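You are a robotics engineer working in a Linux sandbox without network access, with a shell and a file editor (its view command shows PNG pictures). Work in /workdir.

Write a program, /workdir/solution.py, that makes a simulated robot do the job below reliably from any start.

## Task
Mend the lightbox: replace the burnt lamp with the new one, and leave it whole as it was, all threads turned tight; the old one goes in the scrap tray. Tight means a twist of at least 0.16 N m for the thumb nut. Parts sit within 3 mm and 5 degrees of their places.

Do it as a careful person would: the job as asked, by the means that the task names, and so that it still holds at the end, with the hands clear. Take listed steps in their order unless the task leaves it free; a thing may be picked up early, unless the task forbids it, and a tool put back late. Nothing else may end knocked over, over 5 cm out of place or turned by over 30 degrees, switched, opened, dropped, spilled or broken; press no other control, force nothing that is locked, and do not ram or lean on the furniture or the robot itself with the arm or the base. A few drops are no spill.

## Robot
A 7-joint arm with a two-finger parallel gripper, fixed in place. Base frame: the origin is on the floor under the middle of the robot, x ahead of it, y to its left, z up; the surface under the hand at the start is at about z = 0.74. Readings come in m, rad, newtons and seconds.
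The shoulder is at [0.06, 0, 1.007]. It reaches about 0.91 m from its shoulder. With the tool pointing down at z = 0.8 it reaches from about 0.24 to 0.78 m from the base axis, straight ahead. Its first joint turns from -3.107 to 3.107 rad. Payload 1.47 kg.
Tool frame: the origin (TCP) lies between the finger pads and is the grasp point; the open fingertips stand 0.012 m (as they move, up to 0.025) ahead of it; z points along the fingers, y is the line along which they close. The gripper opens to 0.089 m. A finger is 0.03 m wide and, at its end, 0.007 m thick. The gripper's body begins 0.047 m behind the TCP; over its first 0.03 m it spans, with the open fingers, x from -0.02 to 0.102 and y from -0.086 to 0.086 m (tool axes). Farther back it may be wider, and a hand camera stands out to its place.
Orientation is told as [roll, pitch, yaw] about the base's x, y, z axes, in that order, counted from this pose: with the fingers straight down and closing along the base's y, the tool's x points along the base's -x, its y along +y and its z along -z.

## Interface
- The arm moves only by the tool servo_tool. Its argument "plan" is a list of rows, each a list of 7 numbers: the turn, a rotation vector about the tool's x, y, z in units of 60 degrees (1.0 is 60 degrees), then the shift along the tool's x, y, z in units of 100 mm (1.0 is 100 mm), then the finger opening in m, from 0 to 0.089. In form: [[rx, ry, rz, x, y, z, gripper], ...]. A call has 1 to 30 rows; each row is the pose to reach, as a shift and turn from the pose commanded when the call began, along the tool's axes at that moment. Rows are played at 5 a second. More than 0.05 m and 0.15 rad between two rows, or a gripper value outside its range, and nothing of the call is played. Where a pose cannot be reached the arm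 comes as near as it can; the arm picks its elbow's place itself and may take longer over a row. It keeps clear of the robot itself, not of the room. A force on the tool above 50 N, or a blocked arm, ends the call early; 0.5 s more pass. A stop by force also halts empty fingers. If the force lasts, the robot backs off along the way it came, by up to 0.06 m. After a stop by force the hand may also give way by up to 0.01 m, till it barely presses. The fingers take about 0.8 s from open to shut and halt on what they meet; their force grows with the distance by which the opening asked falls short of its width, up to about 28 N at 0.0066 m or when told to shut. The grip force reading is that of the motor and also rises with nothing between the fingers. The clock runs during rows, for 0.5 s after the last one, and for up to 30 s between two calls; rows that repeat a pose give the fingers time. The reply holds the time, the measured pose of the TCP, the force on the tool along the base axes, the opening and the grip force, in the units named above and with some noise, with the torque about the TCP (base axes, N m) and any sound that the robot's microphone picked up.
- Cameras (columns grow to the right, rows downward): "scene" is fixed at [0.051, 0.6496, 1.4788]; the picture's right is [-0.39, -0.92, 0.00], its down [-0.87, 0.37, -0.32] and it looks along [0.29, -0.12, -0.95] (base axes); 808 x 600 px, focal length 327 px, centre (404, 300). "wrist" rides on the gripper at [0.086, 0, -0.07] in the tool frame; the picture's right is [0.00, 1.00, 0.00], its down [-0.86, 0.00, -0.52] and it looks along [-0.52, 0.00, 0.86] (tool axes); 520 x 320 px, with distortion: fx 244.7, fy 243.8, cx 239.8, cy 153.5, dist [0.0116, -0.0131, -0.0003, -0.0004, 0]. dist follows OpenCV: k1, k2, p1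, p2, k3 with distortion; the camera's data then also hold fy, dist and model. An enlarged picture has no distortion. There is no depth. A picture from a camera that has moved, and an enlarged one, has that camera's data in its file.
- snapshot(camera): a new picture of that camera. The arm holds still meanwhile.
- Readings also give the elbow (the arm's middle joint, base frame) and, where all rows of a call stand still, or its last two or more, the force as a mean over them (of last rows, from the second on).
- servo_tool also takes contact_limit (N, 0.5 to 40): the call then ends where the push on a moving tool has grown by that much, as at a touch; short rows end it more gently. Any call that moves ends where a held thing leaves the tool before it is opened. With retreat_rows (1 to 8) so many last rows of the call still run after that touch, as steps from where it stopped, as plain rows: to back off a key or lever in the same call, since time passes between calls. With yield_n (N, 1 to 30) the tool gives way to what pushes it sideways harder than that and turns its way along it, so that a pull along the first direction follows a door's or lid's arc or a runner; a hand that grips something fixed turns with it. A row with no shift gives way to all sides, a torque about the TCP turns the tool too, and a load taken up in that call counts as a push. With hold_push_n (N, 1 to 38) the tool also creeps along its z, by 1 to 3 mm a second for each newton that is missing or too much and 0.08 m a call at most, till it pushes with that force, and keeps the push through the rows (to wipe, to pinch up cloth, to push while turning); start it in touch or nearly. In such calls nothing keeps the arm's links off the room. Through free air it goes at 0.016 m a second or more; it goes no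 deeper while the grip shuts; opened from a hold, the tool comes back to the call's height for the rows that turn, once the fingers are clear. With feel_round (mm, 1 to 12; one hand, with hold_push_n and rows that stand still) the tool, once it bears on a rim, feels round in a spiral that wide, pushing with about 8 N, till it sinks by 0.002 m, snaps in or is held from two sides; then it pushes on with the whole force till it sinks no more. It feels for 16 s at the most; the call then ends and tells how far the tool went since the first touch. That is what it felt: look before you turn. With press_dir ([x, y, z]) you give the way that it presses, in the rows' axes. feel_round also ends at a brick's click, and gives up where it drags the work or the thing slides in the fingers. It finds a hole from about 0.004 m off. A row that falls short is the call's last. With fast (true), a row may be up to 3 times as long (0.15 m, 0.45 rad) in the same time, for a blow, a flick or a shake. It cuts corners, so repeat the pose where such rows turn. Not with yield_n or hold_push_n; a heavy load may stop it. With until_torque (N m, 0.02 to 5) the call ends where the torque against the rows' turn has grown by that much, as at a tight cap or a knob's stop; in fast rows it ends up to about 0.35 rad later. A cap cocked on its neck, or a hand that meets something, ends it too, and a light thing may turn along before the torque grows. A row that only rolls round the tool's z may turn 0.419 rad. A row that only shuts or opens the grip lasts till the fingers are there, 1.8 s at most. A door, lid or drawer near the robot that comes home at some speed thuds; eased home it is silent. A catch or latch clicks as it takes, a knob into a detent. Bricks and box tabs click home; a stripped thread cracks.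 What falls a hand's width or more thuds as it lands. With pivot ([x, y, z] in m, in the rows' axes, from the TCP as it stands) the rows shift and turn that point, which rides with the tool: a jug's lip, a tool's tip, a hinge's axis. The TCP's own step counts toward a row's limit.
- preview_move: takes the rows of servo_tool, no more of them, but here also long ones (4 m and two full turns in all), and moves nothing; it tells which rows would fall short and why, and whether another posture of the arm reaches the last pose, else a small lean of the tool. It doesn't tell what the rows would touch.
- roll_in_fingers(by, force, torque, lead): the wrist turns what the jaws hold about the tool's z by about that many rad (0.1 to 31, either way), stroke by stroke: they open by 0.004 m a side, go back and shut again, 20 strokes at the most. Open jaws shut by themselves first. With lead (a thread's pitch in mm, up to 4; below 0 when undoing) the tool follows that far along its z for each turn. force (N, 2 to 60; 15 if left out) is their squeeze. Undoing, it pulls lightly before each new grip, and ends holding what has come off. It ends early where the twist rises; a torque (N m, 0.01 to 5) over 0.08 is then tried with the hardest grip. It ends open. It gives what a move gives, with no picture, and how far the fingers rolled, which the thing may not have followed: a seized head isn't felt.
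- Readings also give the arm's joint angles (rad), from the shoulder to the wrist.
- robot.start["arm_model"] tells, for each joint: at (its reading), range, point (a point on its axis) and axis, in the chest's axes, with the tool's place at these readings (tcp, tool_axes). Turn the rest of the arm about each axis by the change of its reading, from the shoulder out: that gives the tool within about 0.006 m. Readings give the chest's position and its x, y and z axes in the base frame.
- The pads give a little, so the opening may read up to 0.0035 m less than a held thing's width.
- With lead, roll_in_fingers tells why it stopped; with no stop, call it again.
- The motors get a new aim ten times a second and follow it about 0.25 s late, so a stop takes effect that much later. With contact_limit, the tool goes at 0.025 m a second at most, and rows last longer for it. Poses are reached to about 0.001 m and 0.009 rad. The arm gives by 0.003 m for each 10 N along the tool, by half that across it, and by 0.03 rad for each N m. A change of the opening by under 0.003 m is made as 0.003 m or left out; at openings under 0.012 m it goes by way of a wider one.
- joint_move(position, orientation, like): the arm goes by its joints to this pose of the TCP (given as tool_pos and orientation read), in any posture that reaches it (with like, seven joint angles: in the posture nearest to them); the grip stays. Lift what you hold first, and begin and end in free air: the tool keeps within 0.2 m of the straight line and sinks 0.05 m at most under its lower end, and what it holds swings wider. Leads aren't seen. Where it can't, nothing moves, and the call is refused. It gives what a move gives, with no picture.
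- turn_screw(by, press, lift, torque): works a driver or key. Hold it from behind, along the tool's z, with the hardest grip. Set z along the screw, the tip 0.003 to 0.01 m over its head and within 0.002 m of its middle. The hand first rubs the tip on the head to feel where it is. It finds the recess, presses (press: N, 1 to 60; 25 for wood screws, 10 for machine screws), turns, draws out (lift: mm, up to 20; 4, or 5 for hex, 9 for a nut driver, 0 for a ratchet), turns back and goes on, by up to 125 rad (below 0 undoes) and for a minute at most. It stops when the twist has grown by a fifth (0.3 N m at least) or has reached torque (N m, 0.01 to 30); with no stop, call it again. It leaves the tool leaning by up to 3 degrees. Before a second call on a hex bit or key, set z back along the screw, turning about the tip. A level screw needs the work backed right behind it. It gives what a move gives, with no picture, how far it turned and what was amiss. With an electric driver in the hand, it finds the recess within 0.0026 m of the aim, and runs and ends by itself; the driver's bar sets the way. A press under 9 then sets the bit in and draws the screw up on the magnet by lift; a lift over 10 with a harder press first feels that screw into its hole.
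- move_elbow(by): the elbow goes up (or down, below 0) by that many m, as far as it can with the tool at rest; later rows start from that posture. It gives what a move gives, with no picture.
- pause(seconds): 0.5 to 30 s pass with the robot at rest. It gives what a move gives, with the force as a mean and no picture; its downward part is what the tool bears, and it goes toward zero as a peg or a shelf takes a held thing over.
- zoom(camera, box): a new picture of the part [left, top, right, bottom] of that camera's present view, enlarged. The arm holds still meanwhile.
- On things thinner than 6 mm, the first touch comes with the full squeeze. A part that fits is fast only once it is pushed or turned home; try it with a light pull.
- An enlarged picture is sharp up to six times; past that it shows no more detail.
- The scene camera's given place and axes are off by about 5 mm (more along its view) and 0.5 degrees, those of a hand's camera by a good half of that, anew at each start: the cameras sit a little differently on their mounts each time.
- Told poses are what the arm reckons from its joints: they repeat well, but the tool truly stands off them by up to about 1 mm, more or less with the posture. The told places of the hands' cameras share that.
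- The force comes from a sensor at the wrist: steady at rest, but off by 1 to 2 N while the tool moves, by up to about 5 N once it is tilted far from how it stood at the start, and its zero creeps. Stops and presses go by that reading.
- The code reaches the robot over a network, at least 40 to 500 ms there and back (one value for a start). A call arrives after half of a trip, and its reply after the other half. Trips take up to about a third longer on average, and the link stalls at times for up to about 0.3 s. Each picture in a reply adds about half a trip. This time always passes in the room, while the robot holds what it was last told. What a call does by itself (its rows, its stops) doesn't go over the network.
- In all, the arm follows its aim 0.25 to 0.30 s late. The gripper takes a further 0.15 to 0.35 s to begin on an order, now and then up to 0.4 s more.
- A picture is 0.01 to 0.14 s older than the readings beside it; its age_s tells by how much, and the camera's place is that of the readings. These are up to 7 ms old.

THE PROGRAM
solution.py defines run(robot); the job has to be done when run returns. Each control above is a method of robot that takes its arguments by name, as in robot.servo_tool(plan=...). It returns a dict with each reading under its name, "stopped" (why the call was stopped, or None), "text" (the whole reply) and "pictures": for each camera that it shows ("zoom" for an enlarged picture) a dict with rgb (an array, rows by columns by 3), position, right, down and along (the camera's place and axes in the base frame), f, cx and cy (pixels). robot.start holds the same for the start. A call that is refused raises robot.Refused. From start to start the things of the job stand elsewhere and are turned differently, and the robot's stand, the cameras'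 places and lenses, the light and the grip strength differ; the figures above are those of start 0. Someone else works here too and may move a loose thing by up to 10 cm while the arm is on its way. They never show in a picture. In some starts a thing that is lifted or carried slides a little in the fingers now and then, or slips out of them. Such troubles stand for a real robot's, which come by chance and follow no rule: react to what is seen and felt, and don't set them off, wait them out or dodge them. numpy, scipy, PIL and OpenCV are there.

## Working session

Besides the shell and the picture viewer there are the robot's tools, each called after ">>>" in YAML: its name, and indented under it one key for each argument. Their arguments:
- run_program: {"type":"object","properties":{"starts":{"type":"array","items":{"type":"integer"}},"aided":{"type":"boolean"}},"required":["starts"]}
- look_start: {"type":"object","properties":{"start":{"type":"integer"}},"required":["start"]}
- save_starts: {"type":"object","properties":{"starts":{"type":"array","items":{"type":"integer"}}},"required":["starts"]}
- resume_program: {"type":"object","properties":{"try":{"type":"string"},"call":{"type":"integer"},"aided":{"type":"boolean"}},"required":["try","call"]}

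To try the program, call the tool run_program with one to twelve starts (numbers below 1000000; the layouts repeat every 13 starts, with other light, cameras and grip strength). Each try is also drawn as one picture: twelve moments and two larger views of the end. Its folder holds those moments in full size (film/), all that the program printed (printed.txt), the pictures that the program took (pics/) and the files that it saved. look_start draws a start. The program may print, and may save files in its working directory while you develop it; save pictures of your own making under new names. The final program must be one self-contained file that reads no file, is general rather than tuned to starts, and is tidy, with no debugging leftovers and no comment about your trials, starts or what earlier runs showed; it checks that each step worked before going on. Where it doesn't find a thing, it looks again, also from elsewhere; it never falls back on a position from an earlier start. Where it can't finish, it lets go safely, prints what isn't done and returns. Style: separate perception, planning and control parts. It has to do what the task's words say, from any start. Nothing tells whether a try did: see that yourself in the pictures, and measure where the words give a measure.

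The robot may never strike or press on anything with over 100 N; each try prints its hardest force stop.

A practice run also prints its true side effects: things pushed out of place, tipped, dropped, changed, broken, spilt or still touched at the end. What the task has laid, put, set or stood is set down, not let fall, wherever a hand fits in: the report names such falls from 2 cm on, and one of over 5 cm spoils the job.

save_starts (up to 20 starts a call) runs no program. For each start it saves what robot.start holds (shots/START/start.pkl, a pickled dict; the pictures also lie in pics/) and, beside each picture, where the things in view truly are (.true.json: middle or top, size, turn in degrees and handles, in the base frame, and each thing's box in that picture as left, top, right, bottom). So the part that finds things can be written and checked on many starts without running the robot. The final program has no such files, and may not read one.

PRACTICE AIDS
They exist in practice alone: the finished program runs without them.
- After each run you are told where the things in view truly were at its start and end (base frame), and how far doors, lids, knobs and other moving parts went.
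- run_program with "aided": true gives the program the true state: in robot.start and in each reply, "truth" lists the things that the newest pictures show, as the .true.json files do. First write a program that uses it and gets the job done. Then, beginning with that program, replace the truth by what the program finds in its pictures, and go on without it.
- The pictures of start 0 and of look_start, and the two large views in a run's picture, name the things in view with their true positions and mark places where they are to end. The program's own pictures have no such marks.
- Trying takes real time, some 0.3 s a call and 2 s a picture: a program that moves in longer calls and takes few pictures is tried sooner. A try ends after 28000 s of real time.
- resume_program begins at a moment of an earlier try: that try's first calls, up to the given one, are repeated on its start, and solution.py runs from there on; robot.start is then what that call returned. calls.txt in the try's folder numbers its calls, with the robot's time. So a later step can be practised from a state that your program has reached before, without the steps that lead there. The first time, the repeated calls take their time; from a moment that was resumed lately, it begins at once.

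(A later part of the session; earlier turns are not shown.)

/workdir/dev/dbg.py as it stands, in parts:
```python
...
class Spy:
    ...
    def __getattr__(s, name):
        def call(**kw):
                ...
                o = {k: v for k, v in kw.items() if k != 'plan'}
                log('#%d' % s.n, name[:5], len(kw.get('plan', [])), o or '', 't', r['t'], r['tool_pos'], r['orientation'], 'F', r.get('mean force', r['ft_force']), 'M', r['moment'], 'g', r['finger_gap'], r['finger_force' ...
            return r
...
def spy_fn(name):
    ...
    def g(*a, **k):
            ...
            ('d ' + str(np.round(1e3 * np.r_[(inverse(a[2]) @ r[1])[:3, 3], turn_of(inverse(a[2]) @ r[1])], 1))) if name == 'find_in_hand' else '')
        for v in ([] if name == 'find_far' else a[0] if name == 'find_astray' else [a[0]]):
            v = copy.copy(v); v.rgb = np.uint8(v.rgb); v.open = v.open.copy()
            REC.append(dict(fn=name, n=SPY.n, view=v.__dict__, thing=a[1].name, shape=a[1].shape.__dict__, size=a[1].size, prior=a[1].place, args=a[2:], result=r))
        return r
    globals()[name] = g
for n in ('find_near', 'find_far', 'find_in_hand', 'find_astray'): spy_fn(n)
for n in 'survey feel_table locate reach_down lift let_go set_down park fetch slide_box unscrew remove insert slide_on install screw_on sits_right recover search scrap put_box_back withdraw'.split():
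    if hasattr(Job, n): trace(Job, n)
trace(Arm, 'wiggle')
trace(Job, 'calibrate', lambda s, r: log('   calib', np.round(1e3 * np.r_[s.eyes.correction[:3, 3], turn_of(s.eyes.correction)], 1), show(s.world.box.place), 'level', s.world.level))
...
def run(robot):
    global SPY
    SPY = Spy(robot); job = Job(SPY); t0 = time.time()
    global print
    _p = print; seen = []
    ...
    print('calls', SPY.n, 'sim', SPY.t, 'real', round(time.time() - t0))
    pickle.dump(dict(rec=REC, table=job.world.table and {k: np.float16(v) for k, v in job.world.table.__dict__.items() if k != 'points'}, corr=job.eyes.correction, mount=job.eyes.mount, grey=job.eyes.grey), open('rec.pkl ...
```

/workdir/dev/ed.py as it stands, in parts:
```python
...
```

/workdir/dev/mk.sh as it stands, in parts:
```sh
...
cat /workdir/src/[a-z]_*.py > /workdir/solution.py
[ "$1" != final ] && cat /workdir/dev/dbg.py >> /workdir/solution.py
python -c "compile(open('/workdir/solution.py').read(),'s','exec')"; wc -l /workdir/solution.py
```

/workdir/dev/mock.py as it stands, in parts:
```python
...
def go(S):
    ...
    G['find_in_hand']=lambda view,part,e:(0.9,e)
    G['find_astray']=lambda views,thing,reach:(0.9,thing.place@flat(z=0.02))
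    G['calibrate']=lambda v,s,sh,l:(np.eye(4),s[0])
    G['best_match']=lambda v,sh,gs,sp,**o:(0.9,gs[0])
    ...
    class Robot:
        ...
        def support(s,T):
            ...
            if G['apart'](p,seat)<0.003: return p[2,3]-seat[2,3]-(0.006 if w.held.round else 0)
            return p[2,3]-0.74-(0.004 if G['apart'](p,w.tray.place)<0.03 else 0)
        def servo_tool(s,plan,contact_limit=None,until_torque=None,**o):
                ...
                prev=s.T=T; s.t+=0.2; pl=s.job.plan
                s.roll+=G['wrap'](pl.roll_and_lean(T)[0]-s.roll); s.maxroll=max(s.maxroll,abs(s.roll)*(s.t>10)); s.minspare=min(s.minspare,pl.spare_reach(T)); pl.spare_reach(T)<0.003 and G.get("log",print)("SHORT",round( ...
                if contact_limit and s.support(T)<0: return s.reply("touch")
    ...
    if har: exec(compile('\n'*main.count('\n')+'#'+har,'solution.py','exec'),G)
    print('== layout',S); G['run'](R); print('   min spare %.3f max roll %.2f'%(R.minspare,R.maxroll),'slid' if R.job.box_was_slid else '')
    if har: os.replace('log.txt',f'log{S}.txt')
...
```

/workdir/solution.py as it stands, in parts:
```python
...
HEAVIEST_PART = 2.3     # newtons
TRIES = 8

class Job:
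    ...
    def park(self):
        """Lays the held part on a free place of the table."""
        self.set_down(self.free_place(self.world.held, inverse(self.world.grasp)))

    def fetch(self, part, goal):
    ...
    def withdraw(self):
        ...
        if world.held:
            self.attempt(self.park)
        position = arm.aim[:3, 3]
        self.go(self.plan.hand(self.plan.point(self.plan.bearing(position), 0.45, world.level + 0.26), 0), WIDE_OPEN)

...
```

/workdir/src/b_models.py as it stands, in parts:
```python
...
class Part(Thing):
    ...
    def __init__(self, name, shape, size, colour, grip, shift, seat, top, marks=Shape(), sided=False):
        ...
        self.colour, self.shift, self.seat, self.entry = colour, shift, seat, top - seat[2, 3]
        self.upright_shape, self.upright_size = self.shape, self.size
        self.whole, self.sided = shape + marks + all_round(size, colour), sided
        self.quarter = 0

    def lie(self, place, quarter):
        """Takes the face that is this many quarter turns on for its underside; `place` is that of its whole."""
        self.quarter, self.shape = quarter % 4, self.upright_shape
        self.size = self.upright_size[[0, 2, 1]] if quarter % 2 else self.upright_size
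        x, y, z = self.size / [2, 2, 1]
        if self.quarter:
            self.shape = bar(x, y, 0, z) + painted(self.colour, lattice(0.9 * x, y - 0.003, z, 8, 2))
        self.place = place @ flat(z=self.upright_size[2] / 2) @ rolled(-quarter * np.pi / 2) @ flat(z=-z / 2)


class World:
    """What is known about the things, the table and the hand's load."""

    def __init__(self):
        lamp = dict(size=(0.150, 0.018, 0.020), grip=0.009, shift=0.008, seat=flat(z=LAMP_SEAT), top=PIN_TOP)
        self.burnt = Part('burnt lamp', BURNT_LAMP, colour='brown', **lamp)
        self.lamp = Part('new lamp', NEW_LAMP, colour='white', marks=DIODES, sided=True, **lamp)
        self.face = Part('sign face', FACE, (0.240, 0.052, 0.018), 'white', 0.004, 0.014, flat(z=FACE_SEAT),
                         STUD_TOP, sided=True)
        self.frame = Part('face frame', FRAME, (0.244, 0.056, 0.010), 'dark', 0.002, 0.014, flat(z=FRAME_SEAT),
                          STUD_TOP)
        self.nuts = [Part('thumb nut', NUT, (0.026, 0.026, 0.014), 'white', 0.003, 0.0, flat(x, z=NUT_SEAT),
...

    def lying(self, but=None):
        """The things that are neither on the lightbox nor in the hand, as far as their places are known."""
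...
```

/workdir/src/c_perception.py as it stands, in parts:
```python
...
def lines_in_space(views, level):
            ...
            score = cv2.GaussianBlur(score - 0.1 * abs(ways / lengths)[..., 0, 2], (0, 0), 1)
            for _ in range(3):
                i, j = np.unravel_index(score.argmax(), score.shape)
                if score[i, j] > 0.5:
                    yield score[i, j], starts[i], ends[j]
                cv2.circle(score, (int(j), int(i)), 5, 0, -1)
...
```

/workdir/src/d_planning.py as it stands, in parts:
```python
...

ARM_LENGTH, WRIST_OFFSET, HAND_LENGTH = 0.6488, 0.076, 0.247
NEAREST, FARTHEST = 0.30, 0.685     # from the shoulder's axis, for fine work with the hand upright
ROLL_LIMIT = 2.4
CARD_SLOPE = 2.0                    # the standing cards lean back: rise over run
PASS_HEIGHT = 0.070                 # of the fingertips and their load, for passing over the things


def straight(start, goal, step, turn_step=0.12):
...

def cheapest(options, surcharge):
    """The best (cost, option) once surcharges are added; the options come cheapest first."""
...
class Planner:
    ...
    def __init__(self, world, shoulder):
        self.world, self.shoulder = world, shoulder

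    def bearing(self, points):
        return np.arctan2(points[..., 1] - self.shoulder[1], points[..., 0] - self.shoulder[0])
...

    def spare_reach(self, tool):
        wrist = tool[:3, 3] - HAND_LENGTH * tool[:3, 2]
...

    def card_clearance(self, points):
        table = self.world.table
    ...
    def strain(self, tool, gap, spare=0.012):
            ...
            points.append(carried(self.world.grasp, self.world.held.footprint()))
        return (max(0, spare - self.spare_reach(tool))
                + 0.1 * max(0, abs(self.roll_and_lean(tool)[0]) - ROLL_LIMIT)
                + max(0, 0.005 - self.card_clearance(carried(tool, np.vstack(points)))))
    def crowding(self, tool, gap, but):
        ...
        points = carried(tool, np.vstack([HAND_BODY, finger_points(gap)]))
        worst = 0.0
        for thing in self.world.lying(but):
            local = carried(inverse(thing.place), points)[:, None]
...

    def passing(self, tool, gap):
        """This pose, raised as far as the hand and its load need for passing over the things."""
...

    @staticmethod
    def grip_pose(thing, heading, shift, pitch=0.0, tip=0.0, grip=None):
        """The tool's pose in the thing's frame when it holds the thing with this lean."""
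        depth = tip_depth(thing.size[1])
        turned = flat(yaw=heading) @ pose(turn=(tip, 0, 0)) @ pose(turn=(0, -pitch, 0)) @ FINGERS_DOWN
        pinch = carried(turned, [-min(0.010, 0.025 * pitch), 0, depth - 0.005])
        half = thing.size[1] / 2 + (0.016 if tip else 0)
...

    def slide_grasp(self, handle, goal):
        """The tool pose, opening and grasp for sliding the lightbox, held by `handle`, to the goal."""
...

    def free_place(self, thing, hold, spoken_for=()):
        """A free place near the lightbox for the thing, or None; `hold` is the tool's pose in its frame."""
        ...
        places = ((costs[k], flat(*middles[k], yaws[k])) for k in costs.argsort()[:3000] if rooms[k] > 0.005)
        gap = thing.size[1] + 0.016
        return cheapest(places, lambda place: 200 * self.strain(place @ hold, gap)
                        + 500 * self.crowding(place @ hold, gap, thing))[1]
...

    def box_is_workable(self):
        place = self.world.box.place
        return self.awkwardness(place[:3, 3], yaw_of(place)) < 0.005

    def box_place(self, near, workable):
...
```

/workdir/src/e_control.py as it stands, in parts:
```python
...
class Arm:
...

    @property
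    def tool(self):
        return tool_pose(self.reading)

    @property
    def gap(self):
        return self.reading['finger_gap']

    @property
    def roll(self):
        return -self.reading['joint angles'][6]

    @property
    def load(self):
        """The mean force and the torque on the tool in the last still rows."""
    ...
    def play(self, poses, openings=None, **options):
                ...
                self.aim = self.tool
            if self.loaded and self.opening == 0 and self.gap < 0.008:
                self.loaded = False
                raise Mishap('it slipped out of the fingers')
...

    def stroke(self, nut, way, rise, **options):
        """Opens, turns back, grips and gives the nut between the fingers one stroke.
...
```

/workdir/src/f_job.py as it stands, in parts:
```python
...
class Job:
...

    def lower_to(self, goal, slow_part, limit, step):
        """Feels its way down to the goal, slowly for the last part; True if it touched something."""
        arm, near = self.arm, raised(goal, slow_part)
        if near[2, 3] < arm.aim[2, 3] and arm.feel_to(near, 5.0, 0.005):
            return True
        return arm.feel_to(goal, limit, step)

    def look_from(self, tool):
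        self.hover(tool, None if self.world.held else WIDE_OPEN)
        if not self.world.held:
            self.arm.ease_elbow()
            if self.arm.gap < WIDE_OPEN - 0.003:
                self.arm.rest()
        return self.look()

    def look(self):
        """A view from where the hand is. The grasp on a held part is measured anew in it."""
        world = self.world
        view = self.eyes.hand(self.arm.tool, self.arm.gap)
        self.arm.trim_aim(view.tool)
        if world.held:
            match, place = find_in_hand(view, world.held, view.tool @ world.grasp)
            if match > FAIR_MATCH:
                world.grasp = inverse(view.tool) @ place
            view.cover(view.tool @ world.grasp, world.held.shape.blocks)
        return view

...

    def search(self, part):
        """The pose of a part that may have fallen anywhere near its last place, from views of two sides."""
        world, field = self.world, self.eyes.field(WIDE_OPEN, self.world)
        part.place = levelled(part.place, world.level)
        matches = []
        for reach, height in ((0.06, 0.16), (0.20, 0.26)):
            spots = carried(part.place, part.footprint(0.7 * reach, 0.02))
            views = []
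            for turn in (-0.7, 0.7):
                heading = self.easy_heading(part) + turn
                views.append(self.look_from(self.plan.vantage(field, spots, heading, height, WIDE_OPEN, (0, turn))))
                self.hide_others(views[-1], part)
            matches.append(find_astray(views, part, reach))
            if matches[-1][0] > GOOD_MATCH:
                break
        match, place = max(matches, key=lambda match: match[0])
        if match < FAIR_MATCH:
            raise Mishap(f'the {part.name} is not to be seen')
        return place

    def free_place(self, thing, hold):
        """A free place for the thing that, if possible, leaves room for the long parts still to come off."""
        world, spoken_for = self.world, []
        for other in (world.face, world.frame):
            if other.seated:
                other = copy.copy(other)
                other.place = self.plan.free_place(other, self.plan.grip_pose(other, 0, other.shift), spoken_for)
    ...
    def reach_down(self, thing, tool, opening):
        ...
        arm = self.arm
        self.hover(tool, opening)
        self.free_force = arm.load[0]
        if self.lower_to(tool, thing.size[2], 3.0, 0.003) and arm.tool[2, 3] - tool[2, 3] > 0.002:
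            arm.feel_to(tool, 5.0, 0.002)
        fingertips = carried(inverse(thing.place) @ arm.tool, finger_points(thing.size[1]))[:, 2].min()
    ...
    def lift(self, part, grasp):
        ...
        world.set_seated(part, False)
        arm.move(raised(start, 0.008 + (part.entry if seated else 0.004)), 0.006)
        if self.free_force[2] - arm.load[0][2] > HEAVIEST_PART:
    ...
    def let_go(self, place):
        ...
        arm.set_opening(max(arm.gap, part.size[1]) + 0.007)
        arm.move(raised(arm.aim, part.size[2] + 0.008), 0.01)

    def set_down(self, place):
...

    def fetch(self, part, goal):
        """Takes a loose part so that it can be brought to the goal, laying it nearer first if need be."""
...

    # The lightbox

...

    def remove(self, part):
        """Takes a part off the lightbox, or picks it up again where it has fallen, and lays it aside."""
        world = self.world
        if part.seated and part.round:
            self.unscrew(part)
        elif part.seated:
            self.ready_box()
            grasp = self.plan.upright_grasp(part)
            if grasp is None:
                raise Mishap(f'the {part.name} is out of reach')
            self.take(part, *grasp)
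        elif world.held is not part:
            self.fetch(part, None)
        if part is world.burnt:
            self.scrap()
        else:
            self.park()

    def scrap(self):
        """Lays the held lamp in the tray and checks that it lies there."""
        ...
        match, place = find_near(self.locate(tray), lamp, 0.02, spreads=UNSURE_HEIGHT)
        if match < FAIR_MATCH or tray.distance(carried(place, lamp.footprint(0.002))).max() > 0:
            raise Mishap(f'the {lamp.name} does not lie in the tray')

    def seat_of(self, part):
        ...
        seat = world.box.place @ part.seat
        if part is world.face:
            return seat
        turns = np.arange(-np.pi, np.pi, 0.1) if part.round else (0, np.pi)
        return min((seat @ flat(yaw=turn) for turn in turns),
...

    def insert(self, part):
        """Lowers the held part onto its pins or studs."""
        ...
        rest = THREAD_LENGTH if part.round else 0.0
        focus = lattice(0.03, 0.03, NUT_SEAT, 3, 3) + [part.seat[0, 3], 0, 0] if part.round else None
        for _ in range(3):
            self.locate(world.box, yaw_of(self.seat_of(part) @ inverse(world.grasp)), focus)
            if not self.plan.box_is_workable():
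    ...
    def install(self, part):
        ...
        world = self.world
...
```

```bash
cd /workdir; for s in 22 18; do grep -n -A6 "left the tool; the commanded pose is now the measured one'\]" runs/023_start$s/log.txt | grep '#' | cut -c1-190 | head -8; done; python dev/lg.py 023_22 245 275 v | cut -c1-150| head -60
```

```text
265:#164 servo 10  t 482.5 [0.6807, 0.0343, 0.8095] [-0.002, 0.002, 2.326] F [0.1, -0.5, -0.2] M [0.07, 0.01, 0.01] g 0.0091 2.4 q3,7 0.017 0.878 ['stopped in row 5: the held thing left the 
312:#180 servo 12  t 534.0 [0.6691, 0.0291, 0.8383] [-0.003, -0.002, 2.32] F [-0.1, 0.1, -0.2] M [-0.01, -0.04, 0.01] g 0.0 6.5 q3,7 -0.049 0.846 ['stopped in row 4: the held thing left the 
317-#181 servo 2  t 535.7 [0.6691, 0.0291, 0.8382] [-0.002, -0.004, 2.32] F [-0.31, -0.04, -0.18] M [0.01, -0.05, 0.01] g 0.0101 0.0 q3,7 -0.049 0.846 
371:#205 servo 20  t 595.8 [0.6463, 0.0897, 0.8449] [-0.002, 0.002, 2.606] F [-0.4, 0.2, -0.2] M [-0.04, -0.08, 0.01] g 0.0 21.2 q3,7 -0.017 0.681 ['stopped in row 6: the held thing left the
376-#206 servo 2  t 597.4 [0.6464, 0.0896, 0.8449] [-0.002, 0.0, 2.604] F [-0.3, 0.07, -0.22] M [0.0, -0.06, 0.0] g 0.0101 0.1 q3,7 -0.017 0.682 
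427:#227 servo 16  t 586.3 [0.7068, 0.0405, 0.837] [-0.005, 0.002, -2.84] F [0.4, -0.1, 0.2] M [0.01, 0.06, 0.02] g 0.0212 2.2 q3,7 -0.246 -0.349 ['stopped in row 4: the held thing left the 
245  = find_near scrap tray .012 .48 (.5794 .2611 .7410 y44.97 t0.01)
245  = find_near scrap tray .15 .72 (.5606 .2422 .7408 y44.91 t0.05)
246 s8  [.5748,.2568,.8661] F[-0.51,-0.07,-0.3] M[-.03,-.06,.0] 0.0887 
247  = find_near scrap tray .012 .72 (.5613 .2432 .7406 y45.04 t0.05)
247  = find_near burnt lamp .02 .97 (.5602 .2468 .7478 y-135.00 t0.01)
247 > install [new lamp]
247 > fetch [new lamp, (.6712 .0438 .7451 y133.40 t0.00)]
247 > locate [new lamp]
248 s19  [.8177,-.0018,.8661] F[-0.42,0.33,-0.15] M[-.1,-.1,-.04] 0.0887 
249  = find_near new lamp .012 .97 (.8949 -0.0662 .7414 y28.02 t0.01)
249 > reach_down [new lamp, (.8668 -0.0811 .7718 y28.02 t34.38)]
250 s11  [.8668,-.0815,.8389] F[-0.46,0.57,0.0] M[-.08,-.11,-.09] 0.0344 
251 s10 t:5.0 [.8664,-.0809,.7914] F[-0.2,0.4,-0.1] M[-.04,-.06,-.05] 0.0344 
252 s7 t:3.0 [.8662,-.081,.7724] F[-0.4,0.6,0.0] M[-.07,-.07,-.07] 0.0344 
253 s2  [.8662,-.0811,.7723] F[-0.56,0.47,-0.09] M[-.04,-.1,-.06] 0.0181 
253 > lift [new lamp, (.0090 .0000 .0440 y0.00 t34.49)]
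254 s4  [.8666,-.0809,.7839] F[-0.55,0.57,-0.68] M[-.07,-.09,-.08] 0.0181 
255 T new la .895 -0.066 .761 28 0
255  = fast .98 [ .2 -0.2 .2 .1 -0. 1.3]
255 > park []
255 > set_down [(.4112 .2538 .7411 y20.00 t0.00)]
256 s28  [.3799,.2425,.8431] F[-0.63,0.58,-0.55] M[-.05,-.08,-.07] 0.0181 
257 T new la .411 .254 .821 20 0
257  = fast .95 [-0.1 -0. .2 -0. -0. .2]
258 s3  [.381,.2432,.8427] F[-0.43,0.49,-0.67] M[-.07,-.11,-.08] 0.0181 
259 s12 t:5.0 [.3807,.2431,.7852] F[-0.4,0.6,-0.7] M[-.06,-.09,-.07] 0.0181 
260 s17 t:4.0 [.3809,.2436,.7719] F[-0.6,0.5,-0.3] M[-.06,-.1,-.06] 0.0181 ["stopped in row 11
260 > let_go [(.4112 .2538 .7411 y20.00 t0.00)]
261 s2  [.3809,.2436,.7719] F[-0.57,0.63,-0.25] M[-.09,-.08,-.09] 0.0253 
262 s5  [.381,.2428,.8001] F[-0.57,0.52,-0.38] M[-.04,-.11,-.06] 0.0253 
262 > locate [new lamp]
263 s15  [.4115,.2545,.8659] F[-0.44,-0.04,-0.3] M[-.02,-.06,.0] 0.0883 
264 m0 by:0.3 [.4114,.255,.8662] F[0.0,-0.1,-0.6] M[.0,-.01,.0] 0.0883 ['out of reach, approached as far as the arm can: row 1']
265 T new la .411 .255 .750 20 0
265  = find_near new lamp .012 .78 (.4107 .2544 .7412 y19.99 t0.00)
265 > reach_down [new lamp, (.4182 .2571 .7746 y19.99 t0.00)]
266 s9  [.4181,.257,.8351] F[-0.39,-0.13,-0.39] M[.0,-.12,.01] 0.0344 
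267 s9 t:5.0 [.4183,.257,.795] F[-0.3,-0.1,-0.3] M[.02,-.07,.0] 0.0344 
268 s7 t:3.0 [.419,.2565,.775] F[-0.5,-0.1,-0.2] M[.01,-.1,.0] 0.0344 
269 s2  [.4189,.2566,.7751] F[-0.4,-0.1,-0.22] M[.02,-.11,.0] 0.0181 
269 > lift [new lamp, (-0.0084 .0000 .0340 y0.00 t0.11)]
270 s4  [.4185,.2565,.7867] F[-0.57,-0.2,-0.9] M[.04,-.12,.0] 0.0181 
270 > insert [new lamp]
270 > locate [lightbox, ]
271 s23  [.6151,.1205,.8454] F[-0.3,0.0,-0.9] M[-.01,-.06,.01] 0.0181 ['out of reach, approached as far as the arm can: row 13 (row 13: the arm is str
271 !! locate a pose was out of reach
271 !! insert a pose was out of reach
271 !! install a pose was out of reach
271 > install [new lamp]
271 > remove [new lamp]
271 > park []
271 > set_down [(.4112 .2538 .7411 y20.00 t0.00)]
272 s15  [.4189,.2572,.8464] F[-0.4,-0.12,-0.86] M[.01,-.07,.0] 0.0181 
273 T new la .412 .254 .821 20 0
273  = fast .6 [ 1.2 -0. .1 . . -4.3]
273  = slid .9 [ 1.4 -0.2 1.2 . 1.8 -4.4]
274 s3  [.4176,.2569,.8442] F[-0.29,-0.25,-0.79] M[.08,-.04,.0] 0.0181 
275 s12 t:5.0 [.4174,.2566,.7872] F[-0.6,-0.1,-0.8] M[.0,-.11,.01] 0.0181 
```

```bash
cd /workdir; python - <<'E'
import pickle,numpy as np
np.set_printoptions(precision=4,suppress=True)
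s=pickle.load(open('shots/0/start.pkl','rb')); m=s['arm_model']
for k,v in m.items(): print(k,np.array(v))
E
grep -h '^#2[5-7][0-9] ' runs/023_start22/log.txt | sed -E 's/^(#[0-9]+).* t [0-9.]+ (\[[^]]*\] \[[^]]*\]).*(q3,7 [^ ]* [^ ]*).*/\1 \2 \3/' | head -24
```

```text
at [ 1.076   0.0379 -0.0026  1.9108  0.0002  1.1929 -2.0684]
range [[-3.0543  3.0543]
 [-2.0246  2.0595]
 [-3.0543  3.0543]
 [-0.0524  3.1591]
 [-3.0543  3.0543]
 [-1.6581  3.1067]
 [-3.0543  3.0543]]
point [[0.06   0.     0.    ]
 [0.06   0.     0.    ]
 [0.0653 0.0098 0.2928]
 [0.0903 0.0559 0.2908]
 [0.2559 0.3607 0.2365]
 [0.2559 0.3607 0.2365]
 [0.2922 0.4275 0.1395]]
axis [[ 0.      0.      1.    ]
 [-0.88    0.4749  0.    ]
 [ 0.018   0.0333  0.9993]
 [-0.8788  0.4773 -0.0001]
 [ 0.4436  0.8168 -0.3689]
 [-0.8787  0.4773  0.    ]
 [ 0.      0.     -1.    ]]
slides [False False False False False False False]
tcp [ 0.2921  0.4275 -0.0103]
tool_axes [[-1.  0.  0.]
 [ 0.  1.  0.]
 [ 0.  0. -1.]]
#250 [0.8668, -0.0815, 0.8389] [0.002, 0.6, -2.654] q3,7 0.321 -0.834
#251 [0.8664, -0.0809, 0.7914] [0.002, 0.6, -2.654] q3,7 0.328 -0.866
#252 [0.8662, -0.081, 0.7724] [0.002, 0.6, -2.654] q3,7 0.332 -0.878
#253 [0.8662, -0.0811, 0.7723] [0.002, 0.602, -2.655] q3,7 0.332 -0.88
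#254 [0.8666, -0.0809, 0.7839] [0.002, 0.601, -2.655] q3,7 0.328 -0.871
#255 snap
#256 [0.3799, 0.2425, 0.8431] [0.0, 0.602, -2.793] q3,7 1.244 -0.771
#257 snap
#258 [0.381, 0.2432, 0.8427] [0.0, 0.602, -2.794] q3,7 1.241 -0.778
#259 [0.3807, 0.2431, 0.7852] [0.0, 0.602, -2.794] q3,7 1.047 -0.595
#260 [0.3809, 0.2436, 0.7719] [0.0, 0.602, -2.793] q3,7 0.993 -0.572
#261 [0.3809, 0.2436, 0.7719] [0.0, 0.602, -2.794] q3,7 0.993 -0.572
#262 [0.381, 0.2428, 0.8001] [0.0, 0.602, -2.793] q3,7 1.093 -0.614
#263 [0.4115, 0.2545, 0.8659] [-0.002, -0.003, -2.789] q3,7 1.257 -2.147
#264 [0.4114, 0.255, 0.8662] [-0.002, -0.001, -2.789] q3,7 0.656 -2.534
#265 snap
#266 [0.4181, 0.257, 0.8351] [0.002, -0.004, -2.796] q3,7 0.695 -2.461
#267 [0.4183, 0.257, 0.795] [0.002, -0.004, -2.796] q3,7 0.665 -2.416
#268 [0.419, 0.2565, 0.775] [0.002, -0.004, -2.796] q3,7 0.648 -2.395
#269 [0.4189, 0.2566, 0.7751] [0.002, -0.002, -2.796] q3,7 0.648 -2.395
#270 [0.4185, 0.2565, 0.7867] [0.002, -0.004, -2.796] q3,7 0.665 -2.402
#271 [0.6151, 0.1205, 0.8454] [0.0, 0.005, 2.419] q3,7 0.501 -2.072
#272 [0.4189, 0.2572, 0.8464] [0.0, -0.003, -2.793] q3,7 0.813 -2.41
#273 snap
```

```bash
cd /workdir; cp -r src /tmp/src_mid; python - <<'E'
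exec(open('/workdir/dev/ed.py').read())
# ---- models
sub(B,"""        self.upright_shape, self.upright_size = self.shape, self.size
""","""        self.upright_shape, self.upright_size, self.upright_grip = self.shape, self.size, grip
""")
sub(B,"""        self.quarter, self.shape = quarter % 4, self.upright_shape
""","""        self.quarter, self.shape, self.grip = quarter % 4, self.upright_shape, self.upright_grip
""")
sub(B,"""            self.shape = bar(x, y, 0, z) + painted(self.colour, lattice(0.9 * x, y - 0.003, z, 8, 2))
        self.place = place @ flat(z=self.upright_size[2] / 2) @ rolled(-quarter * np.pi / 2) @ flat(z=-z / 2)
""","""            self.shape = bar(x, y, 0, z) + painted(self.colour, lattice(0.9 * x, y - 0.003, z, 8, 2))
            self.grip = z - 0.009
        self.place = place @ flat(z=self.upright_size[2] / 2) @ rolled(-quarter * np.pi / 2) @ flat(z=-z / 2)

    def whole_place(self):
        return (self.place @ flat(z=self.size[2] / 2) @ rolled(self.quarter * np.pi / 2)
                @ flat(z=-self.upright_size[2] / 2))

    def lying_ways(self):
        \"\"\"The one or two quarters that are nearest to the way it lies, the nearest first.\"\"\"
        place = self.whole_place()
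        turn = np.arctan2(place[2, 1], place[2, 2]) / (np.pi / 2)
        quarters = sorted((int(np.floor(turn)), int(np.floor(turn)) + 1), key=lambda quarter: abs(quarter - turn))
        return [quarter for quarter in quarters if abs(quarter - turn) < 0.8 or quarter == quarters[0]]
""")
# ---- planning
sub(D,"""ARM_LENGTH, WRIST_OFFSET, HAND_LENGTH = 0.6488, 0.076, 0.247
""","""UPPER_ARM, FOREARM, WRIST_OFFSET, HAND_LENGTH = 0.2977, 0.3511, 0.076, 0.247
FOREARM_CRANK = 0.222               # how far the forearm's own axis dips under the line from elbow to wrist
""")
sub(D,"""PASS_HEIGHT = 0.070                 # of the fingertips and their load, for passing over the things
""","""PASS_HEIGHT = 0.070                 # of the fingertips and their load, for passing over the things
TIPPING = 0.7                       # how far the hand can tilt sideways near the table
""")
sub(D,"""def cheapest(options""","""def backed(tool, distance):
    \"\"\"The pose from which the tool comes down by this distance with its fingers staying in their planes.\"\"\"
    way = UP - tool[2, 1] * tool[:3, 1]
    return pose(distance * way / norm(way)) @ tool


def tilted(thing, angle):
    \"\"\"The change of pose that tips a thing by this angle over one of its long lower edges.\"\"\"
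    return rolled(angle, -np.sign(angle) * thing.size[1] / 2)


def cheapest(options""")
sub(D,"""        self.world, self.shoulder = world, shoulder
""","""        self.world, self.shoulder = world, shoulder
        self.tried = []
""")
between(D,"    def spare_reach(self, tool):","    def card_clearance",'''    def wrist(self, tool):
        """The way from the shoulder to the middle of the wrist."""
        way = tool[:3, 3] - HAND_LENGTH * tool[:3, 2] - self.shoulder
        across = way - (way @ tool[:3, 2]) * tool[:3, 2]
        return way - WRIST_OFFSET * across / norm(across)

    def spare_reach(self, tool):
        return min(UPPER_ARM + FOREARM - norm(self.wrist(tool)),
                   self.radius(tool[:3, 3] - HAND_LENGTH * tool[:3, 2]) - 0.22)

    def wrist_bend(self, tool):
        """The angle between the forearm and the hand; toward none, the wrist may flip and wring the arm."""
        x, y, z = wrist = self.wrist(tool)
        cosine = (FOREARM ** 2 + wrist @ wrist - UPPER_ARM ** 2) / (2 * FOREARM * norm(wrist))
        dip = np.arctan2(-z, np.hypot(x, y)) + np.arccos(min(1.0, cosine)) + FOREARM_CRANK
        outward, sideways, up = carried(flat(yaw=-np.arctan2(y, x)), tool[:3, 2])
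        return np.hypot(max(0.0, np.arctan2(-up, outward) - dip), sideways)

''')
sub(D,"""        \"\"\"By how much the hand at this pose overreaches, rolls too far or comes too near a card.\"\"\"""",
"""        \"\"\"By how much the hand at this pose overreaches, strains the wrist or comes too near a card.\"\"\"""")
sub(D,"""        return (max(0, spare - self.spare_reach(tool))
""","""        return (max(0, spare - self.spare_reach(tool)) + 0.04 * max(0, 0.25 - self.wrist_bend(tool))
""")
between(D,"        worst = 0.0\n        for thing in self.world.lying(but):","    def passing",'''        return max([0.0] + [0.002 - thing.clearance(points).min() for thing in self.world.lying(but)])

''')
sub(D,"""    def slide_grasp(self""",'''    def astray_grasp(self, part):
        """The cost, then the tool pose, opening and resulting grasp, for a long part that lies anyhow.

        The hand may meet its sides a little askew, as far as both fingers still reach them.
        """
        length, width, height = part.size
        options = []
        for heading, shift, pitch, overlap in itertools.product(
                (0, np.pi), np.linspace(-1, 1, 9) * min(0.075, length / 2 - 0.017), np.arange(-2, 6) * 0.15,
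                (0.007, 0.010, 0.013)):
            hold = self.grip_pose(part, heading, shift, pitch, grip=height - overlap)
            for tip in np.linspace(-1, 1, 7) * min(0.45, 2 * (overlap - 0.004) / width):
                tool = part.place @ rolled(tip, 0, height - overlap / 2) @ hold
                if tool[2, 2] < -0.65:
                    cost = (3 * abs(tip) + 15 * abs(shift) + 0.5 * abs(pitch) + tilt_of(tool) + 60 * (0.013 - overlap)
                            + 300 * max(0, 0.012 - self.spare_reach(tool))
                            + sum(norm(tool[:3, 3] - position) < 0.012 for position in self.tried))
                    options.append((cost, (tool, width + 2 * overlap * abs(tip), inverse(hold))))

        def trouble(tool, opening):
            lowest = carried(tool, np.vstack([HAND_BODY, finger_points(opening)]))[:, 2].min()
            return (self.strain(tool, opening) + 3 * max(0, self.world.level + 0.0015 - lowest)
                    + 2 * max(self.crowding(backed(tool, back), opening, part) for back in (0, 0.015)))

        options = [(cost + 50 * (0.016 - play), (tool, span + play, grasp))
                   for cost, (tool, span, grasp) in options for play in (0.016, 0.008)]
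        return cheapest(sorted(options, key=cost_of), lambda option: 400 * trouble(*option[:2]))

    def any_grasp(self, part):
        """The tool pose, opening and resulting grasp for taking a fallen part, or None.

        The part is then described by the face that is its underside in that grasp.
        """
        if part.round:
            return self.upright_grasp(part) or self.leaning_grasp(part, 0.003)
        whole, options = part.whole_place(), []
        for quarter in part.lying_ways():
            part.lie(whole, quarter)
            cost, grasp = self.astray_grasp(part)
            options.append((cost + 0.3 * (quarter != 0), quarter, grasp))
        cost, quarter, grasp = min(options, key=cost_of)
        part.lie(whole, quarter)
        if cost > 12:
            return None
        self.tried.append(grasp[0][:3, 3])
        return grasp

    def tipping(self):
        """Where to stand the held part and by what angle to tilt it for tipping it over; None if that fails."""
        world = self.world
        part, options = world.held, []
        length, width, height = part.size
        for angle in {1: [-TIPPING], 2: [TIPPING, -TIPPING], 3: [TIPPING]}[part.quarter]:
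            hold = tilted(part, angle) @ inverse(world.grasp)
            if carried(hold, np.vstack([HAND_BODY, finger_points(width)]))[:, 2].min() > 0.0018:
                ground = Thing(part.name, part.shape, (length, width + height + 0.02, height))
                stand = flat(y=np.sign(angle) * (height / 2 + 0.01))
                place = self.free_place(ground, stand @ hold, gap=width + 0.006)
                if place is not None:
                    options.append((self.strain(place @ stand @ hold, width), place @ stand, angle))
        return min(options, key=cost_of)[1:] if options else None

    def tipping_push(self, tool, angle):
        """The poses in which the trailing fingertip pushes a part, let go in this tilted pose, past its balance."""
        part, grasp = self.world.held, self.world.grasp
        _, width, height = part.size
        way, stand = np.sign(angle), tool @ grasp @ inverse(tilted(part, angle))
        fingertip = [0, way * width / 2, carried(inverse(grasp), [0, 0, tip_depth(width)])[2]]
        last = max(TIPPING, np.arctan2(width, height) + 0.35)
        arc = [carried(stand @ tilted(part, way * each), fingertip) for each in np.linspace(TIPPING, last, 8)]
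        slack = carried(stand @ tilted(part, angle), np.subtract(fingertip, [0, way * 0.003, 0])) - arc[0]
        return [pose(point - arc[0] + slack * [1, 1, 0] + 0.002 * UP) @ tool for point in arc]

    def slide_grasp(self''')
sub(D,"""    def free_place(self, thing, hold, spoken_for=()):""","""    def free_place(self, thing, hold, spoken_for=(), gap=None):""")
sub(D,"""        gap = thing.size[1] + 0.016
""","""        gap = gap or thing.size[1] + 0.016
""")
sub(D,"""    def box_is_workable(self):
        place = self.world.box.place
        return self.awkwardness(place[:3, 3], yaw_of(place)) < 0.005
""","""    def box_is_workable(self, slack=0.005):
        place = self.world.box.place
        return self.awkwardness(place[:3, 3], yaw_of(place)) < slack
""")
# ---- control
sub(E_,"""            if self.loaded and self.opening == 0 and self.gap < 0.008:
""","""            if self.loaded and (self.gap < 0.005 or 'left the tool' in (self.reading['stopped'] or '')):
""")
sub(E_,"""    def stroke(self, nut""",'''    @property
    def wrung(self):
        """Whether the elbow stays at the side or the wrist has flipped; it tells only with the hand upright."""
        angles = self.reading['joint angles']
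        return abs(angles[2]) > 0.6 or abs(angles[4]) > 1.5

    def unwind(self, goal, bearing):
        """Goes by the joints to an upright pose in free air, in the usual posture for this bearing."""
        position, orientation = goal[:3, 3], Rotation.from_matrix(goal[:3, :3] @ np.diag([-1, 1, -1])).as_euler('xyz')
        self.reading = self.robot.joint_move(position=position.tolist(), orientation=orientation.tolist(),
                                             like=[float(bearing), 0.0, 0.0, 1.9, 0.0, 1.2, 0.0])
        self.aim = self.tool

    def stroke(self, nut''')
# ---- job
between(F,"    def lower_to(self","    def look(self):",'''    def lower_to(self, goal, slow_part, limit, step):
        """Feels its way down to the goal, slowly for the last part; True if it touched something."""
        arm, near = self.arm, backed(goal, slow_part)
        if near[2, 3] < arm.aim[2, 3] and arm.feel_to(near, 5.0, 0.005):
            return True
        return arm.feel_to(goal, limit, step)

    def look_from(self, tool):
        self.hover(tool, None if self.world.held else WIDE_OPEN)
        if not self.world.held:
            self.ease_arm()
            if self.arm.gap < WIDE_OPEN - 0.003:
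                self.arm.rest()
        return self.look()

    def ease_arm(self):
        """Brings the empty arm back to its usual posture; the hand ends where it is."""
        arm, here = self.arm, self.arm.aim
        arm.ease_elbow()
        if arm.wrung and tilt_of(here) < 0.1:
            bearing, height = self.plan.bearing(here[:3, 3]), self.world.level + 0.33
            arm.move(at_height(arm.aim, max(arm.aim[2, 3], height - 0.1)))
            arm.unwind(self.plan.hand(self.plan.point(bearing, 0.5, height), 0), bearing)
            self.go(here)

''')
between(F,"    def search(self, part):","    def free_place(self",'''    def search(self, part):
        """Finds a part that may have fallen anyhow near its last place, from views of four sides."""
        world, field = self.world, self.eyes.field(WIDE_OPEN, self.world)
        part.lie(levelled(part.place, world.level), 0)
        best = 0.0, part.place
        for reach, height in ((0.10, 0.18), (0.22, 0.27), (0.10, 0.20)):
            spots = carried(part.place, part.footprint(0.4 * reach, 0.02))
            rolls = np.array([-2.1, -0.7, 0.7, 2.1]) * (-1 if self.arm.roll > 0 else 1)
            views = []
            for heading in self.plan.bearing(part.place[:3, 3]) + rolls:
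                tool = self.plan.vantage(field, spots, heading, height, WIDE_OPEN, (0, 0.3, -0.3))
                views.append(self.look_from(tool))
                self.hide_others(views[-1], part)
            match = find_nut(views, part, reach) if part.round else find_astray(views, part, reach, world)
            best = max(best, match, key=score_of)
            if match[0] > FAIR_MATCH:
                if reach < 0.2 and apart(match[1], part.place) < 0.07:
                    break
                part.place = levelled(match[1], world.level)
        if best[0] < FAIR_MATCH:
            raise Mishap(f'the {part.name} is not to be seen')
        part.place = best[1]
        if not part.round:
            part.lie(best[1], part.lying_ways()[0])

''')
between(F,"        self.hover(tool, opening)\n        self.free_force","            arm.feel_to(tool, 5.0, 0.002)",'''        slow_part = min(thing.size[2], 0.025)
        self.hover(backed(tool, slow_part), opening)
        self.free_force = arm.load[0]
        if self.lower_to(tool, slow_part, 3.0, 0.003) and arm.tool[2, 3] - tool[2, 3] > 0.002:
''')
sub(F,"(part.entry if seated else 0.004)","(part.entry if seated else 0.016)")
sub(F,"""        arm.move(raised(arm.aim, part.size[2] + 0.008), 0.01)
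""","""        arm.move(backed(arm.aim, min(part.size[2], 0.02) + 0.008), 0.01)
""")
between(F,"    def fetch(self, part, goal):","    # The lightbox",'''    def tip_over(self):
        """Stands the held part on a lower edge and pushes it over onto the next face; False if it cannot."""
        world, arm, part = self.world, self.arm, self.world.held
        way = self.plan.tipping()
        if way is None:
            return False
        place, angle = way
        tool = place @ tilted(part, angle) @ inverse(world.grasp)
        self.hover(tool)
        arm.move(raised(tool, 0.02))
        if not arm.feel_to(raised(tool, -0.010), 2.5, 0.0015):
            raise Mishap(f'the {part.name} found no footing')
        push = self.plan.tipping_push(arm.aim, angle)
        part.place, world.held = place @ tilted(part, np.sign(angle) * np.pi / 2), None
        arm.move(raised(arm.aim, 0.0015))
        arm.set_opening(arm.gap + 0.006)
        arm.play(straight(arm.aim, push[0], 0.002) + push[1:], contact_limit=5.0)
        arm.move(arm.aim @ flat(z=-0.04), 0.008)
        return True

    def fetch(self, part, goal):
        """Takes a loose part so that it can be brought to the goal, laying it nearer first if need be."""
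        for _ in range(3):
            self.locate(part)
            turns = (0, np.pi) if part is self.world.lamp else (0,)
            options = [self.plan.upright_grasp(part, None if goal is None else goal @ flat(yaw=turn)) for turn in turns]
            grasp = min((each for each in options if each), default=None,
                        key=lambda each: abs(self.plan.roll_and_lean(each[0])[0]))
            if grasp:
                return self.take(part, *grasp)
            grasp = self.plan.leaning_grasp(part, 0.002)
            if grasp is None:
                raise NotDone(f'the {part.name} is out of reach')
            self.take(part, *grasp)
            self.look()
            self.park()
        raise Mishap(f'the {part.name} could not be brought within reach')

    def recover(self, part):
        """Finds a part again after a mishap; unless it is in its seat, it ends lying free and the right way up."""
        world = self.world
        if part.seated and self.sits_right(part):
            return
        world.set_seated(part, False)
        for _ in range(6):
            if world.held and not (part.quarter and part is not world.burnt and self.tip_over()):
                self.park()
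            self.search(part)
            if world.is_in_seat(part):
                part.place = levelled(part.place, world.level + part.seat[2, 3])
                world.set_seated(part, True)
                return
            if part is world.burnt and world.is_in_tray(part):
                return
            grasp = None
            if world.lies_free(part):
                part.place = levelled(part.place, world.level)
                if not part.quarter or part is world.burnt:
                    return
                grasp = self.plan.upright_grasp(part)
            grasp = grasp or self.plan.any_grasp(part)
            if grasp is None:
                raise Mishap(f'the {part.name} has fallen where the hand cannot take it')
            self.take(part, *grasp)
        raise Mishap(f'the {part.name} could not be laid right')

''')
sub(B,"""    def lying(self, but=None):""",'''    def is_in_seat(self, part):
        """Whether the part is where it belongs; a nut may be anywhere on its thread."""
        seat = self.box.place @ part.seat
        if part.round:
            return apart(part.place, seat) < 0.004
        ends = [carried(place, lattice(part.size[0] / 2, 0, 0, 2, 1)) for place in (part.place, seat)]
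        return not part.quarter and min(norm(ends[0] - each, axis=1).max() for each in (ends[1], ends[1][::-1])) < 0.003

    def is_in_tray(self, part):
        points = carried(part.place, part.footprint(0.002))
        return self.tray.distance(points).max() == 0 and points[:, 2].max() < self.level + TRAY_FLOOR + 0.006

    def lies_free(self, part):
        """Whether the part lies flat on the table with room for the fingers round it."""
        points = carried(part.place, part.footprint())
        return (abs(points[:, 2] - self.level).max() < 0.004 and tilt_of(part.place) < 0.2
                and all(other.distance(points).min() > 0.008 for other in self.lying(part)))

    def lying(self, but=None):''')
between(F,"    def remove(self, part):","    def scrap(self):",'''    def remove(self, part):
        """Takes a part off the lightbox and lays it aside, or in the tray if it is the burnt lamp."""
        world = self.world
        if part.seated and part.round:
            self.unscrew(part)
        elif part.seated:
            self.ready_box()
            grasp = self.plan.upright_grasp(part)
            if grasp is None:
                raise Mishap(f'the {part.name} is out of reach')
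            self.take(part, *grasp)
        elif part is world.burnt and not world.is_in_tray(part):
            self.fetch(part, None)
        if world.held is world.burnt:
            self.scrap()
        elif world.held:
            self.park()

''')
sub(F,"""        if match < FAIR_MATCH or tray.distance(carried(place, lamp.footprint(0.002))).max() > 0:
""","""        lamp.place = place
        if match < FAIR_MATCH or not world.is_in_tray(lamp):
""")
sub(F,"""        if part is world.face:
            return seat
""","""        if part in (world.face, world.frame):
            return seat
""")
sub(F,"""        focus = lattice(0.03, 0.03, NUT_SEAT, 3, 3) + [part.seat[0, 3], 0, 0] if part.round else None
        for _ in range(3):
            self.locate(world.box, yaw_of(self.seat_of(part) @ inverse(world.grasp)), focus)
            if not self.plan.box_is_workable():
""","""        for _ in range(3):
            self.locate(world.box, yaw_of(self.seat_of(part) @ inverse(world.grasp)), self.focus_for(part))
            if not self.plan.box_is_workable(0.015):
""")
sub(F,"""    def insert(self, part):""",'''    @staticmethod
    def focus_for(part):
        """The spots of the lightbox to keep in sight for this part; None for all of it."""
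        return lattice(0.03, 0.03, NUT_SEAT, 3, 3) + [part.seat[0, 3], 0, 0] if part.round else None

    def insert(self, part):''')
sub(F,"""        if part.seated or world.held:
            self.remove(part)
        if not self.plan.box_is_workable():
""","""        if part.seated and not part.round:
            return
        if part.seated:
            self.remove(part)
        if not self.plan.box_is_workable():
""")
sub(F,"""        view = self.locate(self.world.box)
        match, place = best_match""","""        view = self.locate(self.world.box, focus=self.focus_for(part))
        match, place = best_match""")
sub(F,"""                if count and parts and not world.held:
""","""                if count and parts:
""")
E
grep -n "ARM_LENGTH" src/*.py dev/mock.py
```

```text
(no output)
```

```bash
cd /workdir; python - <<'E'
exec(open('/workdir/dev/ed.py').read())
sub(D,"last = max(TIPPING, np.arctan2(width, height) + 0.35)","last = max(1.1, np.arctan2(width, height) + 0.35)")
sub(F,"""        arm.move(raised(tool, 0.02))
        if not arm.feel_to(raised(tool, -0.010), 2.5, 0.0015):
""","""        if not (arm.feel_to(raised(tool, 0.015), 5.0, 0.005) or arm.feel_to(raised(tool, -0.010), 2.5, 0.0015)):
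""")
sub(F,"""                if reach < 0.2 and apart(match[1], part.place) < 0.07:
""","""                if reach < 0.2 and apart(match[1], part.place) < 0.07 and match[0] > FAIR_MATCH + 0.12:
""")
sub(F,'''        """Lays the held part on a free place of the table."""
        self.set_down(self.free_place(self.world.held, inverse(self.world.grasp)))
''','''        """Lays the held part, if there is one, on a free place of the table."""
        if self.world.held:
            self.set_down(self.free_place(self.world.held, inverse(self.world.grasp)))
''')
sub(F,"""        elif world.held:
            self.park()
""","""        self.park()
""")
sub(F,"""        if world.held:
            self.attempt(self.park)
""","""        self.attempt(self.park)
""")
sub(F,"TRIES = 8","TRIES = 10")
s=open('dev/dbg.py').read()
s=s.replace("""'q3,7', r['joint angles'][2], r['joint angles'][6], extra""","""'q3,7', '%s/%s/%s' % tuple(r['joint angles'][k] for k in (2, 4, 5)), r['joint angles'][6], extra""")
s=s.replace("""a[0] if name == 'find_astray' else [a[0]]):
            v = copy.copy(v); v.rgb = np.uint8(v.rgb); v.open = v.open.copy()
""","""a[0] if name in ('find_astray', 'find_nut') else [a[0]]):
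            v = copy.copy(v); v.rgb = np.uint8(v.rgb); v.open = v.open.copy(); v.__dict__.pop('strengths', None)
""")
s=s.replace("args=a[2:], result=r))","args=a[2:3], result=r, state=state() if name == 'find_astray' else None))")
s=s.replace("'find_in_hand', 'find_astray'): spy_fn","'find_in_hand', 'find_astray', 'find_nut'): spy_fn")
s=s.replace("recover search scrap","recover tip_over scrap")
s=s.replace("trace(Arm, 'wiggle')","""trace(Arm, 'wiggle'); trace(Arm, 'unwind')
trace(Job, 'search', lambda s, r, p: log('   found', p.name, 'q', p.quarter, 'mid', carried(p.place, [0, 0, p.size[2] / 2]), show(p.place), 'roll %.0f' % np.degrees(np.arctan2(*p.whole_place()[2, 1:3]))))
STATES = {}; RESUME = None
def state():
    w = JOB.world
    return dict(level=w.level, home=JOB.home, slid=JOB.box_was_slid, step=JOB.stepno, things=[(t.place, t.seated) for t in (w.box, w.tray, *w.parts)])
_rec = Job.recover
def rec(self, part):
    STATES[SPY.n] = state(); return _rec(self, part)
Job.recover = rec
_att = Job.attempt
def att(self, step, *parts):
    self.stepno += 1
    if self.pending:
        self.pending = False; first = [True]
        def again(*p):
            if first: first.pop(); raise Mishap('resumed')
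            return step(*p)
        return _att(self, again, *parts)
    return _att(self, step, *parts)
Job.attempt = att; Job.stepno = -1; Job.pending = False
def restore(job):
    import zlib, base64
    r = pickle.loads(zlib.decompress(base64.b64decode(RESUME))); w = job.world
    w.level, job.home, job.box_was_slid = r['level'], r['home'], r['slid']
    for t, (place, seated) in zip((w.box, w.tray, *w.parts), r['things']):
        t.place = place
        if isinstance(t, Part): w.set_seated(t, seated)
    w.table = Table([], w.level, []); w.table.__dict__.update({k: np.float32(v) for k, v in r['table'].items()})
    job.eyes.correct(r['corr']); job.eyes.grey = r['grey']; job.eyes.mount = r['mount']; job.eyes.mounts = [r['mount']] * 20
    steps = job.steps()[r['step']:r['until']]; job.steps = lambda: steps; job.stepno = r['step'] - 1; job.pending = r['pending']""")
s=s.replace("""    global SPY
    SPY = Spy(robot); job = Job(SPY); t0 = time.time()
""","""    global SPY, JOB
    SPY = Spy(robot)
    if 'wrist' not in robot.start.get('pictures', {}): SPY.start = dict(robot.start, **{k: v for k, v in robot.snapshot(camera='wrist').items() if k == 'pictures'})
    if RESUME: SPY.start = dict(SPY.start, arm_model=dict(point=[0, [0.06, 0, 0]]))
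    JOB = job = Job(SPY); t0 = time.time()
    if RESUME: restore(job)
""")
s=s.replace("pickle.dump(dict(rec=REC,","pickle.dump(dict(rec=REC, states=STATES,")
open('dev/dbg.py','w').write(s)
s=open('dev/mock.py').read()
s=s.replace("""    G['find_astray']=lambda views,thing,reach:(0.9,thing.place@flat(z=0.02))
""","""    rng=np.random.default_rng(S)
    def astray(views,thing,reach,world):
        k=rng.integers(5); roll=[0,0,np.pi/2,-np.pi/2,0.7][k]; _,w,h=thing.upright_size
        z=abs(np.cos(roll))*h/2+abs(np.sin(roll))*w/2
        return 0.9,thing.place@flat(z=z)@G['rolled'](roll)@flat(z=-h/2)
    G['find_astray']=astray
    G['find_nut']=lambda views,thing,reach:(0.9,thing.place)
""")
s=s.replace("""            return p[2,3]-0.74-""","""            return G['carried'](p,w.held.footprint())[:,2].min()-0.74-""")
s=s.replace("""s.maxroll=max""","""s.minbend=min(getattr(s,'minbend',9),pl.wrist_bend(T)); s.maxroll=max""")
s=s.replace("""print('   min spare %.3f max roll %.2f'%(R.minspare,R.maxroll)""","""print('   min spare %.3f max roll %.2f bend %.2f'%(R.minspare,R.maxroll,R.minbend)""")
open('dev/mock.py','w').write(s)
open('dev/rs.py','w').write('''"""rs.py RUN_S CALL UNTIL [STEP PART x y yaw]: appends a job state to solution.py for resume_program."""
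exec(open('/workdir/dev/as0.py').read().split("if __name__")[0])
import zlib,base64,subprocess
d='/workdir/runs/'+sys.argv[1].replace('_','_start'); n=int(sys.argv[2]); R=pickle.load(open(d+'/rec.pkl','rb'))
if len(sys.argv)<5: st=dict(R['states'][n],pending=True)
else:
    w,last=world_at(d,n,R); step=int(sys.argv[4]); T=truths(d); v=next(v for k in sorted(T) for nm,v in T[k] if nm=='lightb')
    if len(sys.argv)>5:
        p=getattr(w,sys.argv[5]); w.set_seated(p,False); p.place=flat(float(sys.argv[6]),float(sys.argv[7]),w.level,np.radians(float(sys.argv[8])))
    st=dict(level=w.level,home=flat(v[0],v[1],w.level,np.radians(v[3])),slid=True,step=step,things=[(t.place,t.seated) for t in (w.box,w.tray,*w.parts)],pending=len(sys.argv)>5)
    print([(t.name,t.seated,None if t.place is None else t.place[:3,3].round(3).tolist()) for t in (w.box,w.tray,*w.parts)])
st.update({k:R[k] for k in ('table','corr','mount','grey')},until=int(sys.argv[3]))
subprocess.run('/workdir/dev/mk.sh')
open('/workdir/solution.py','a').write('RESUME = %r\\n'%base64.b64encode(zlib.compress(pickle.dumps(st))).decode())
''')
E
dev/mk.sh; time python dev/mock.py 0 4 7 9 2>&1 | tail -30
```

```text
2157 /workdir/solution.py
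== layout 0
The lightbox is mended.
calls 344 sim 735.8 real 15
   min spare 0.012 max roll 2.22 bend 0.33 slid
== layout 4
The lightbox is mended.
calls 343 sim 725.5 real 15
   min spare 0.008 max roll 2.29 bend 0.20 slid
== layout 7
The lightbox is mended.
calls 345 sim 743.9 real 13
   min spare 0.015 max roll 2.24 bend 0.35 slid
== layout 9
The lightbox is mended.
calls 349 sim 755.5 real 13
   min spare 0.015 max roll 2.22 bend 0.35 slid
real	0m57.046s
user	0m56.465s
sys	0m0.526s
```

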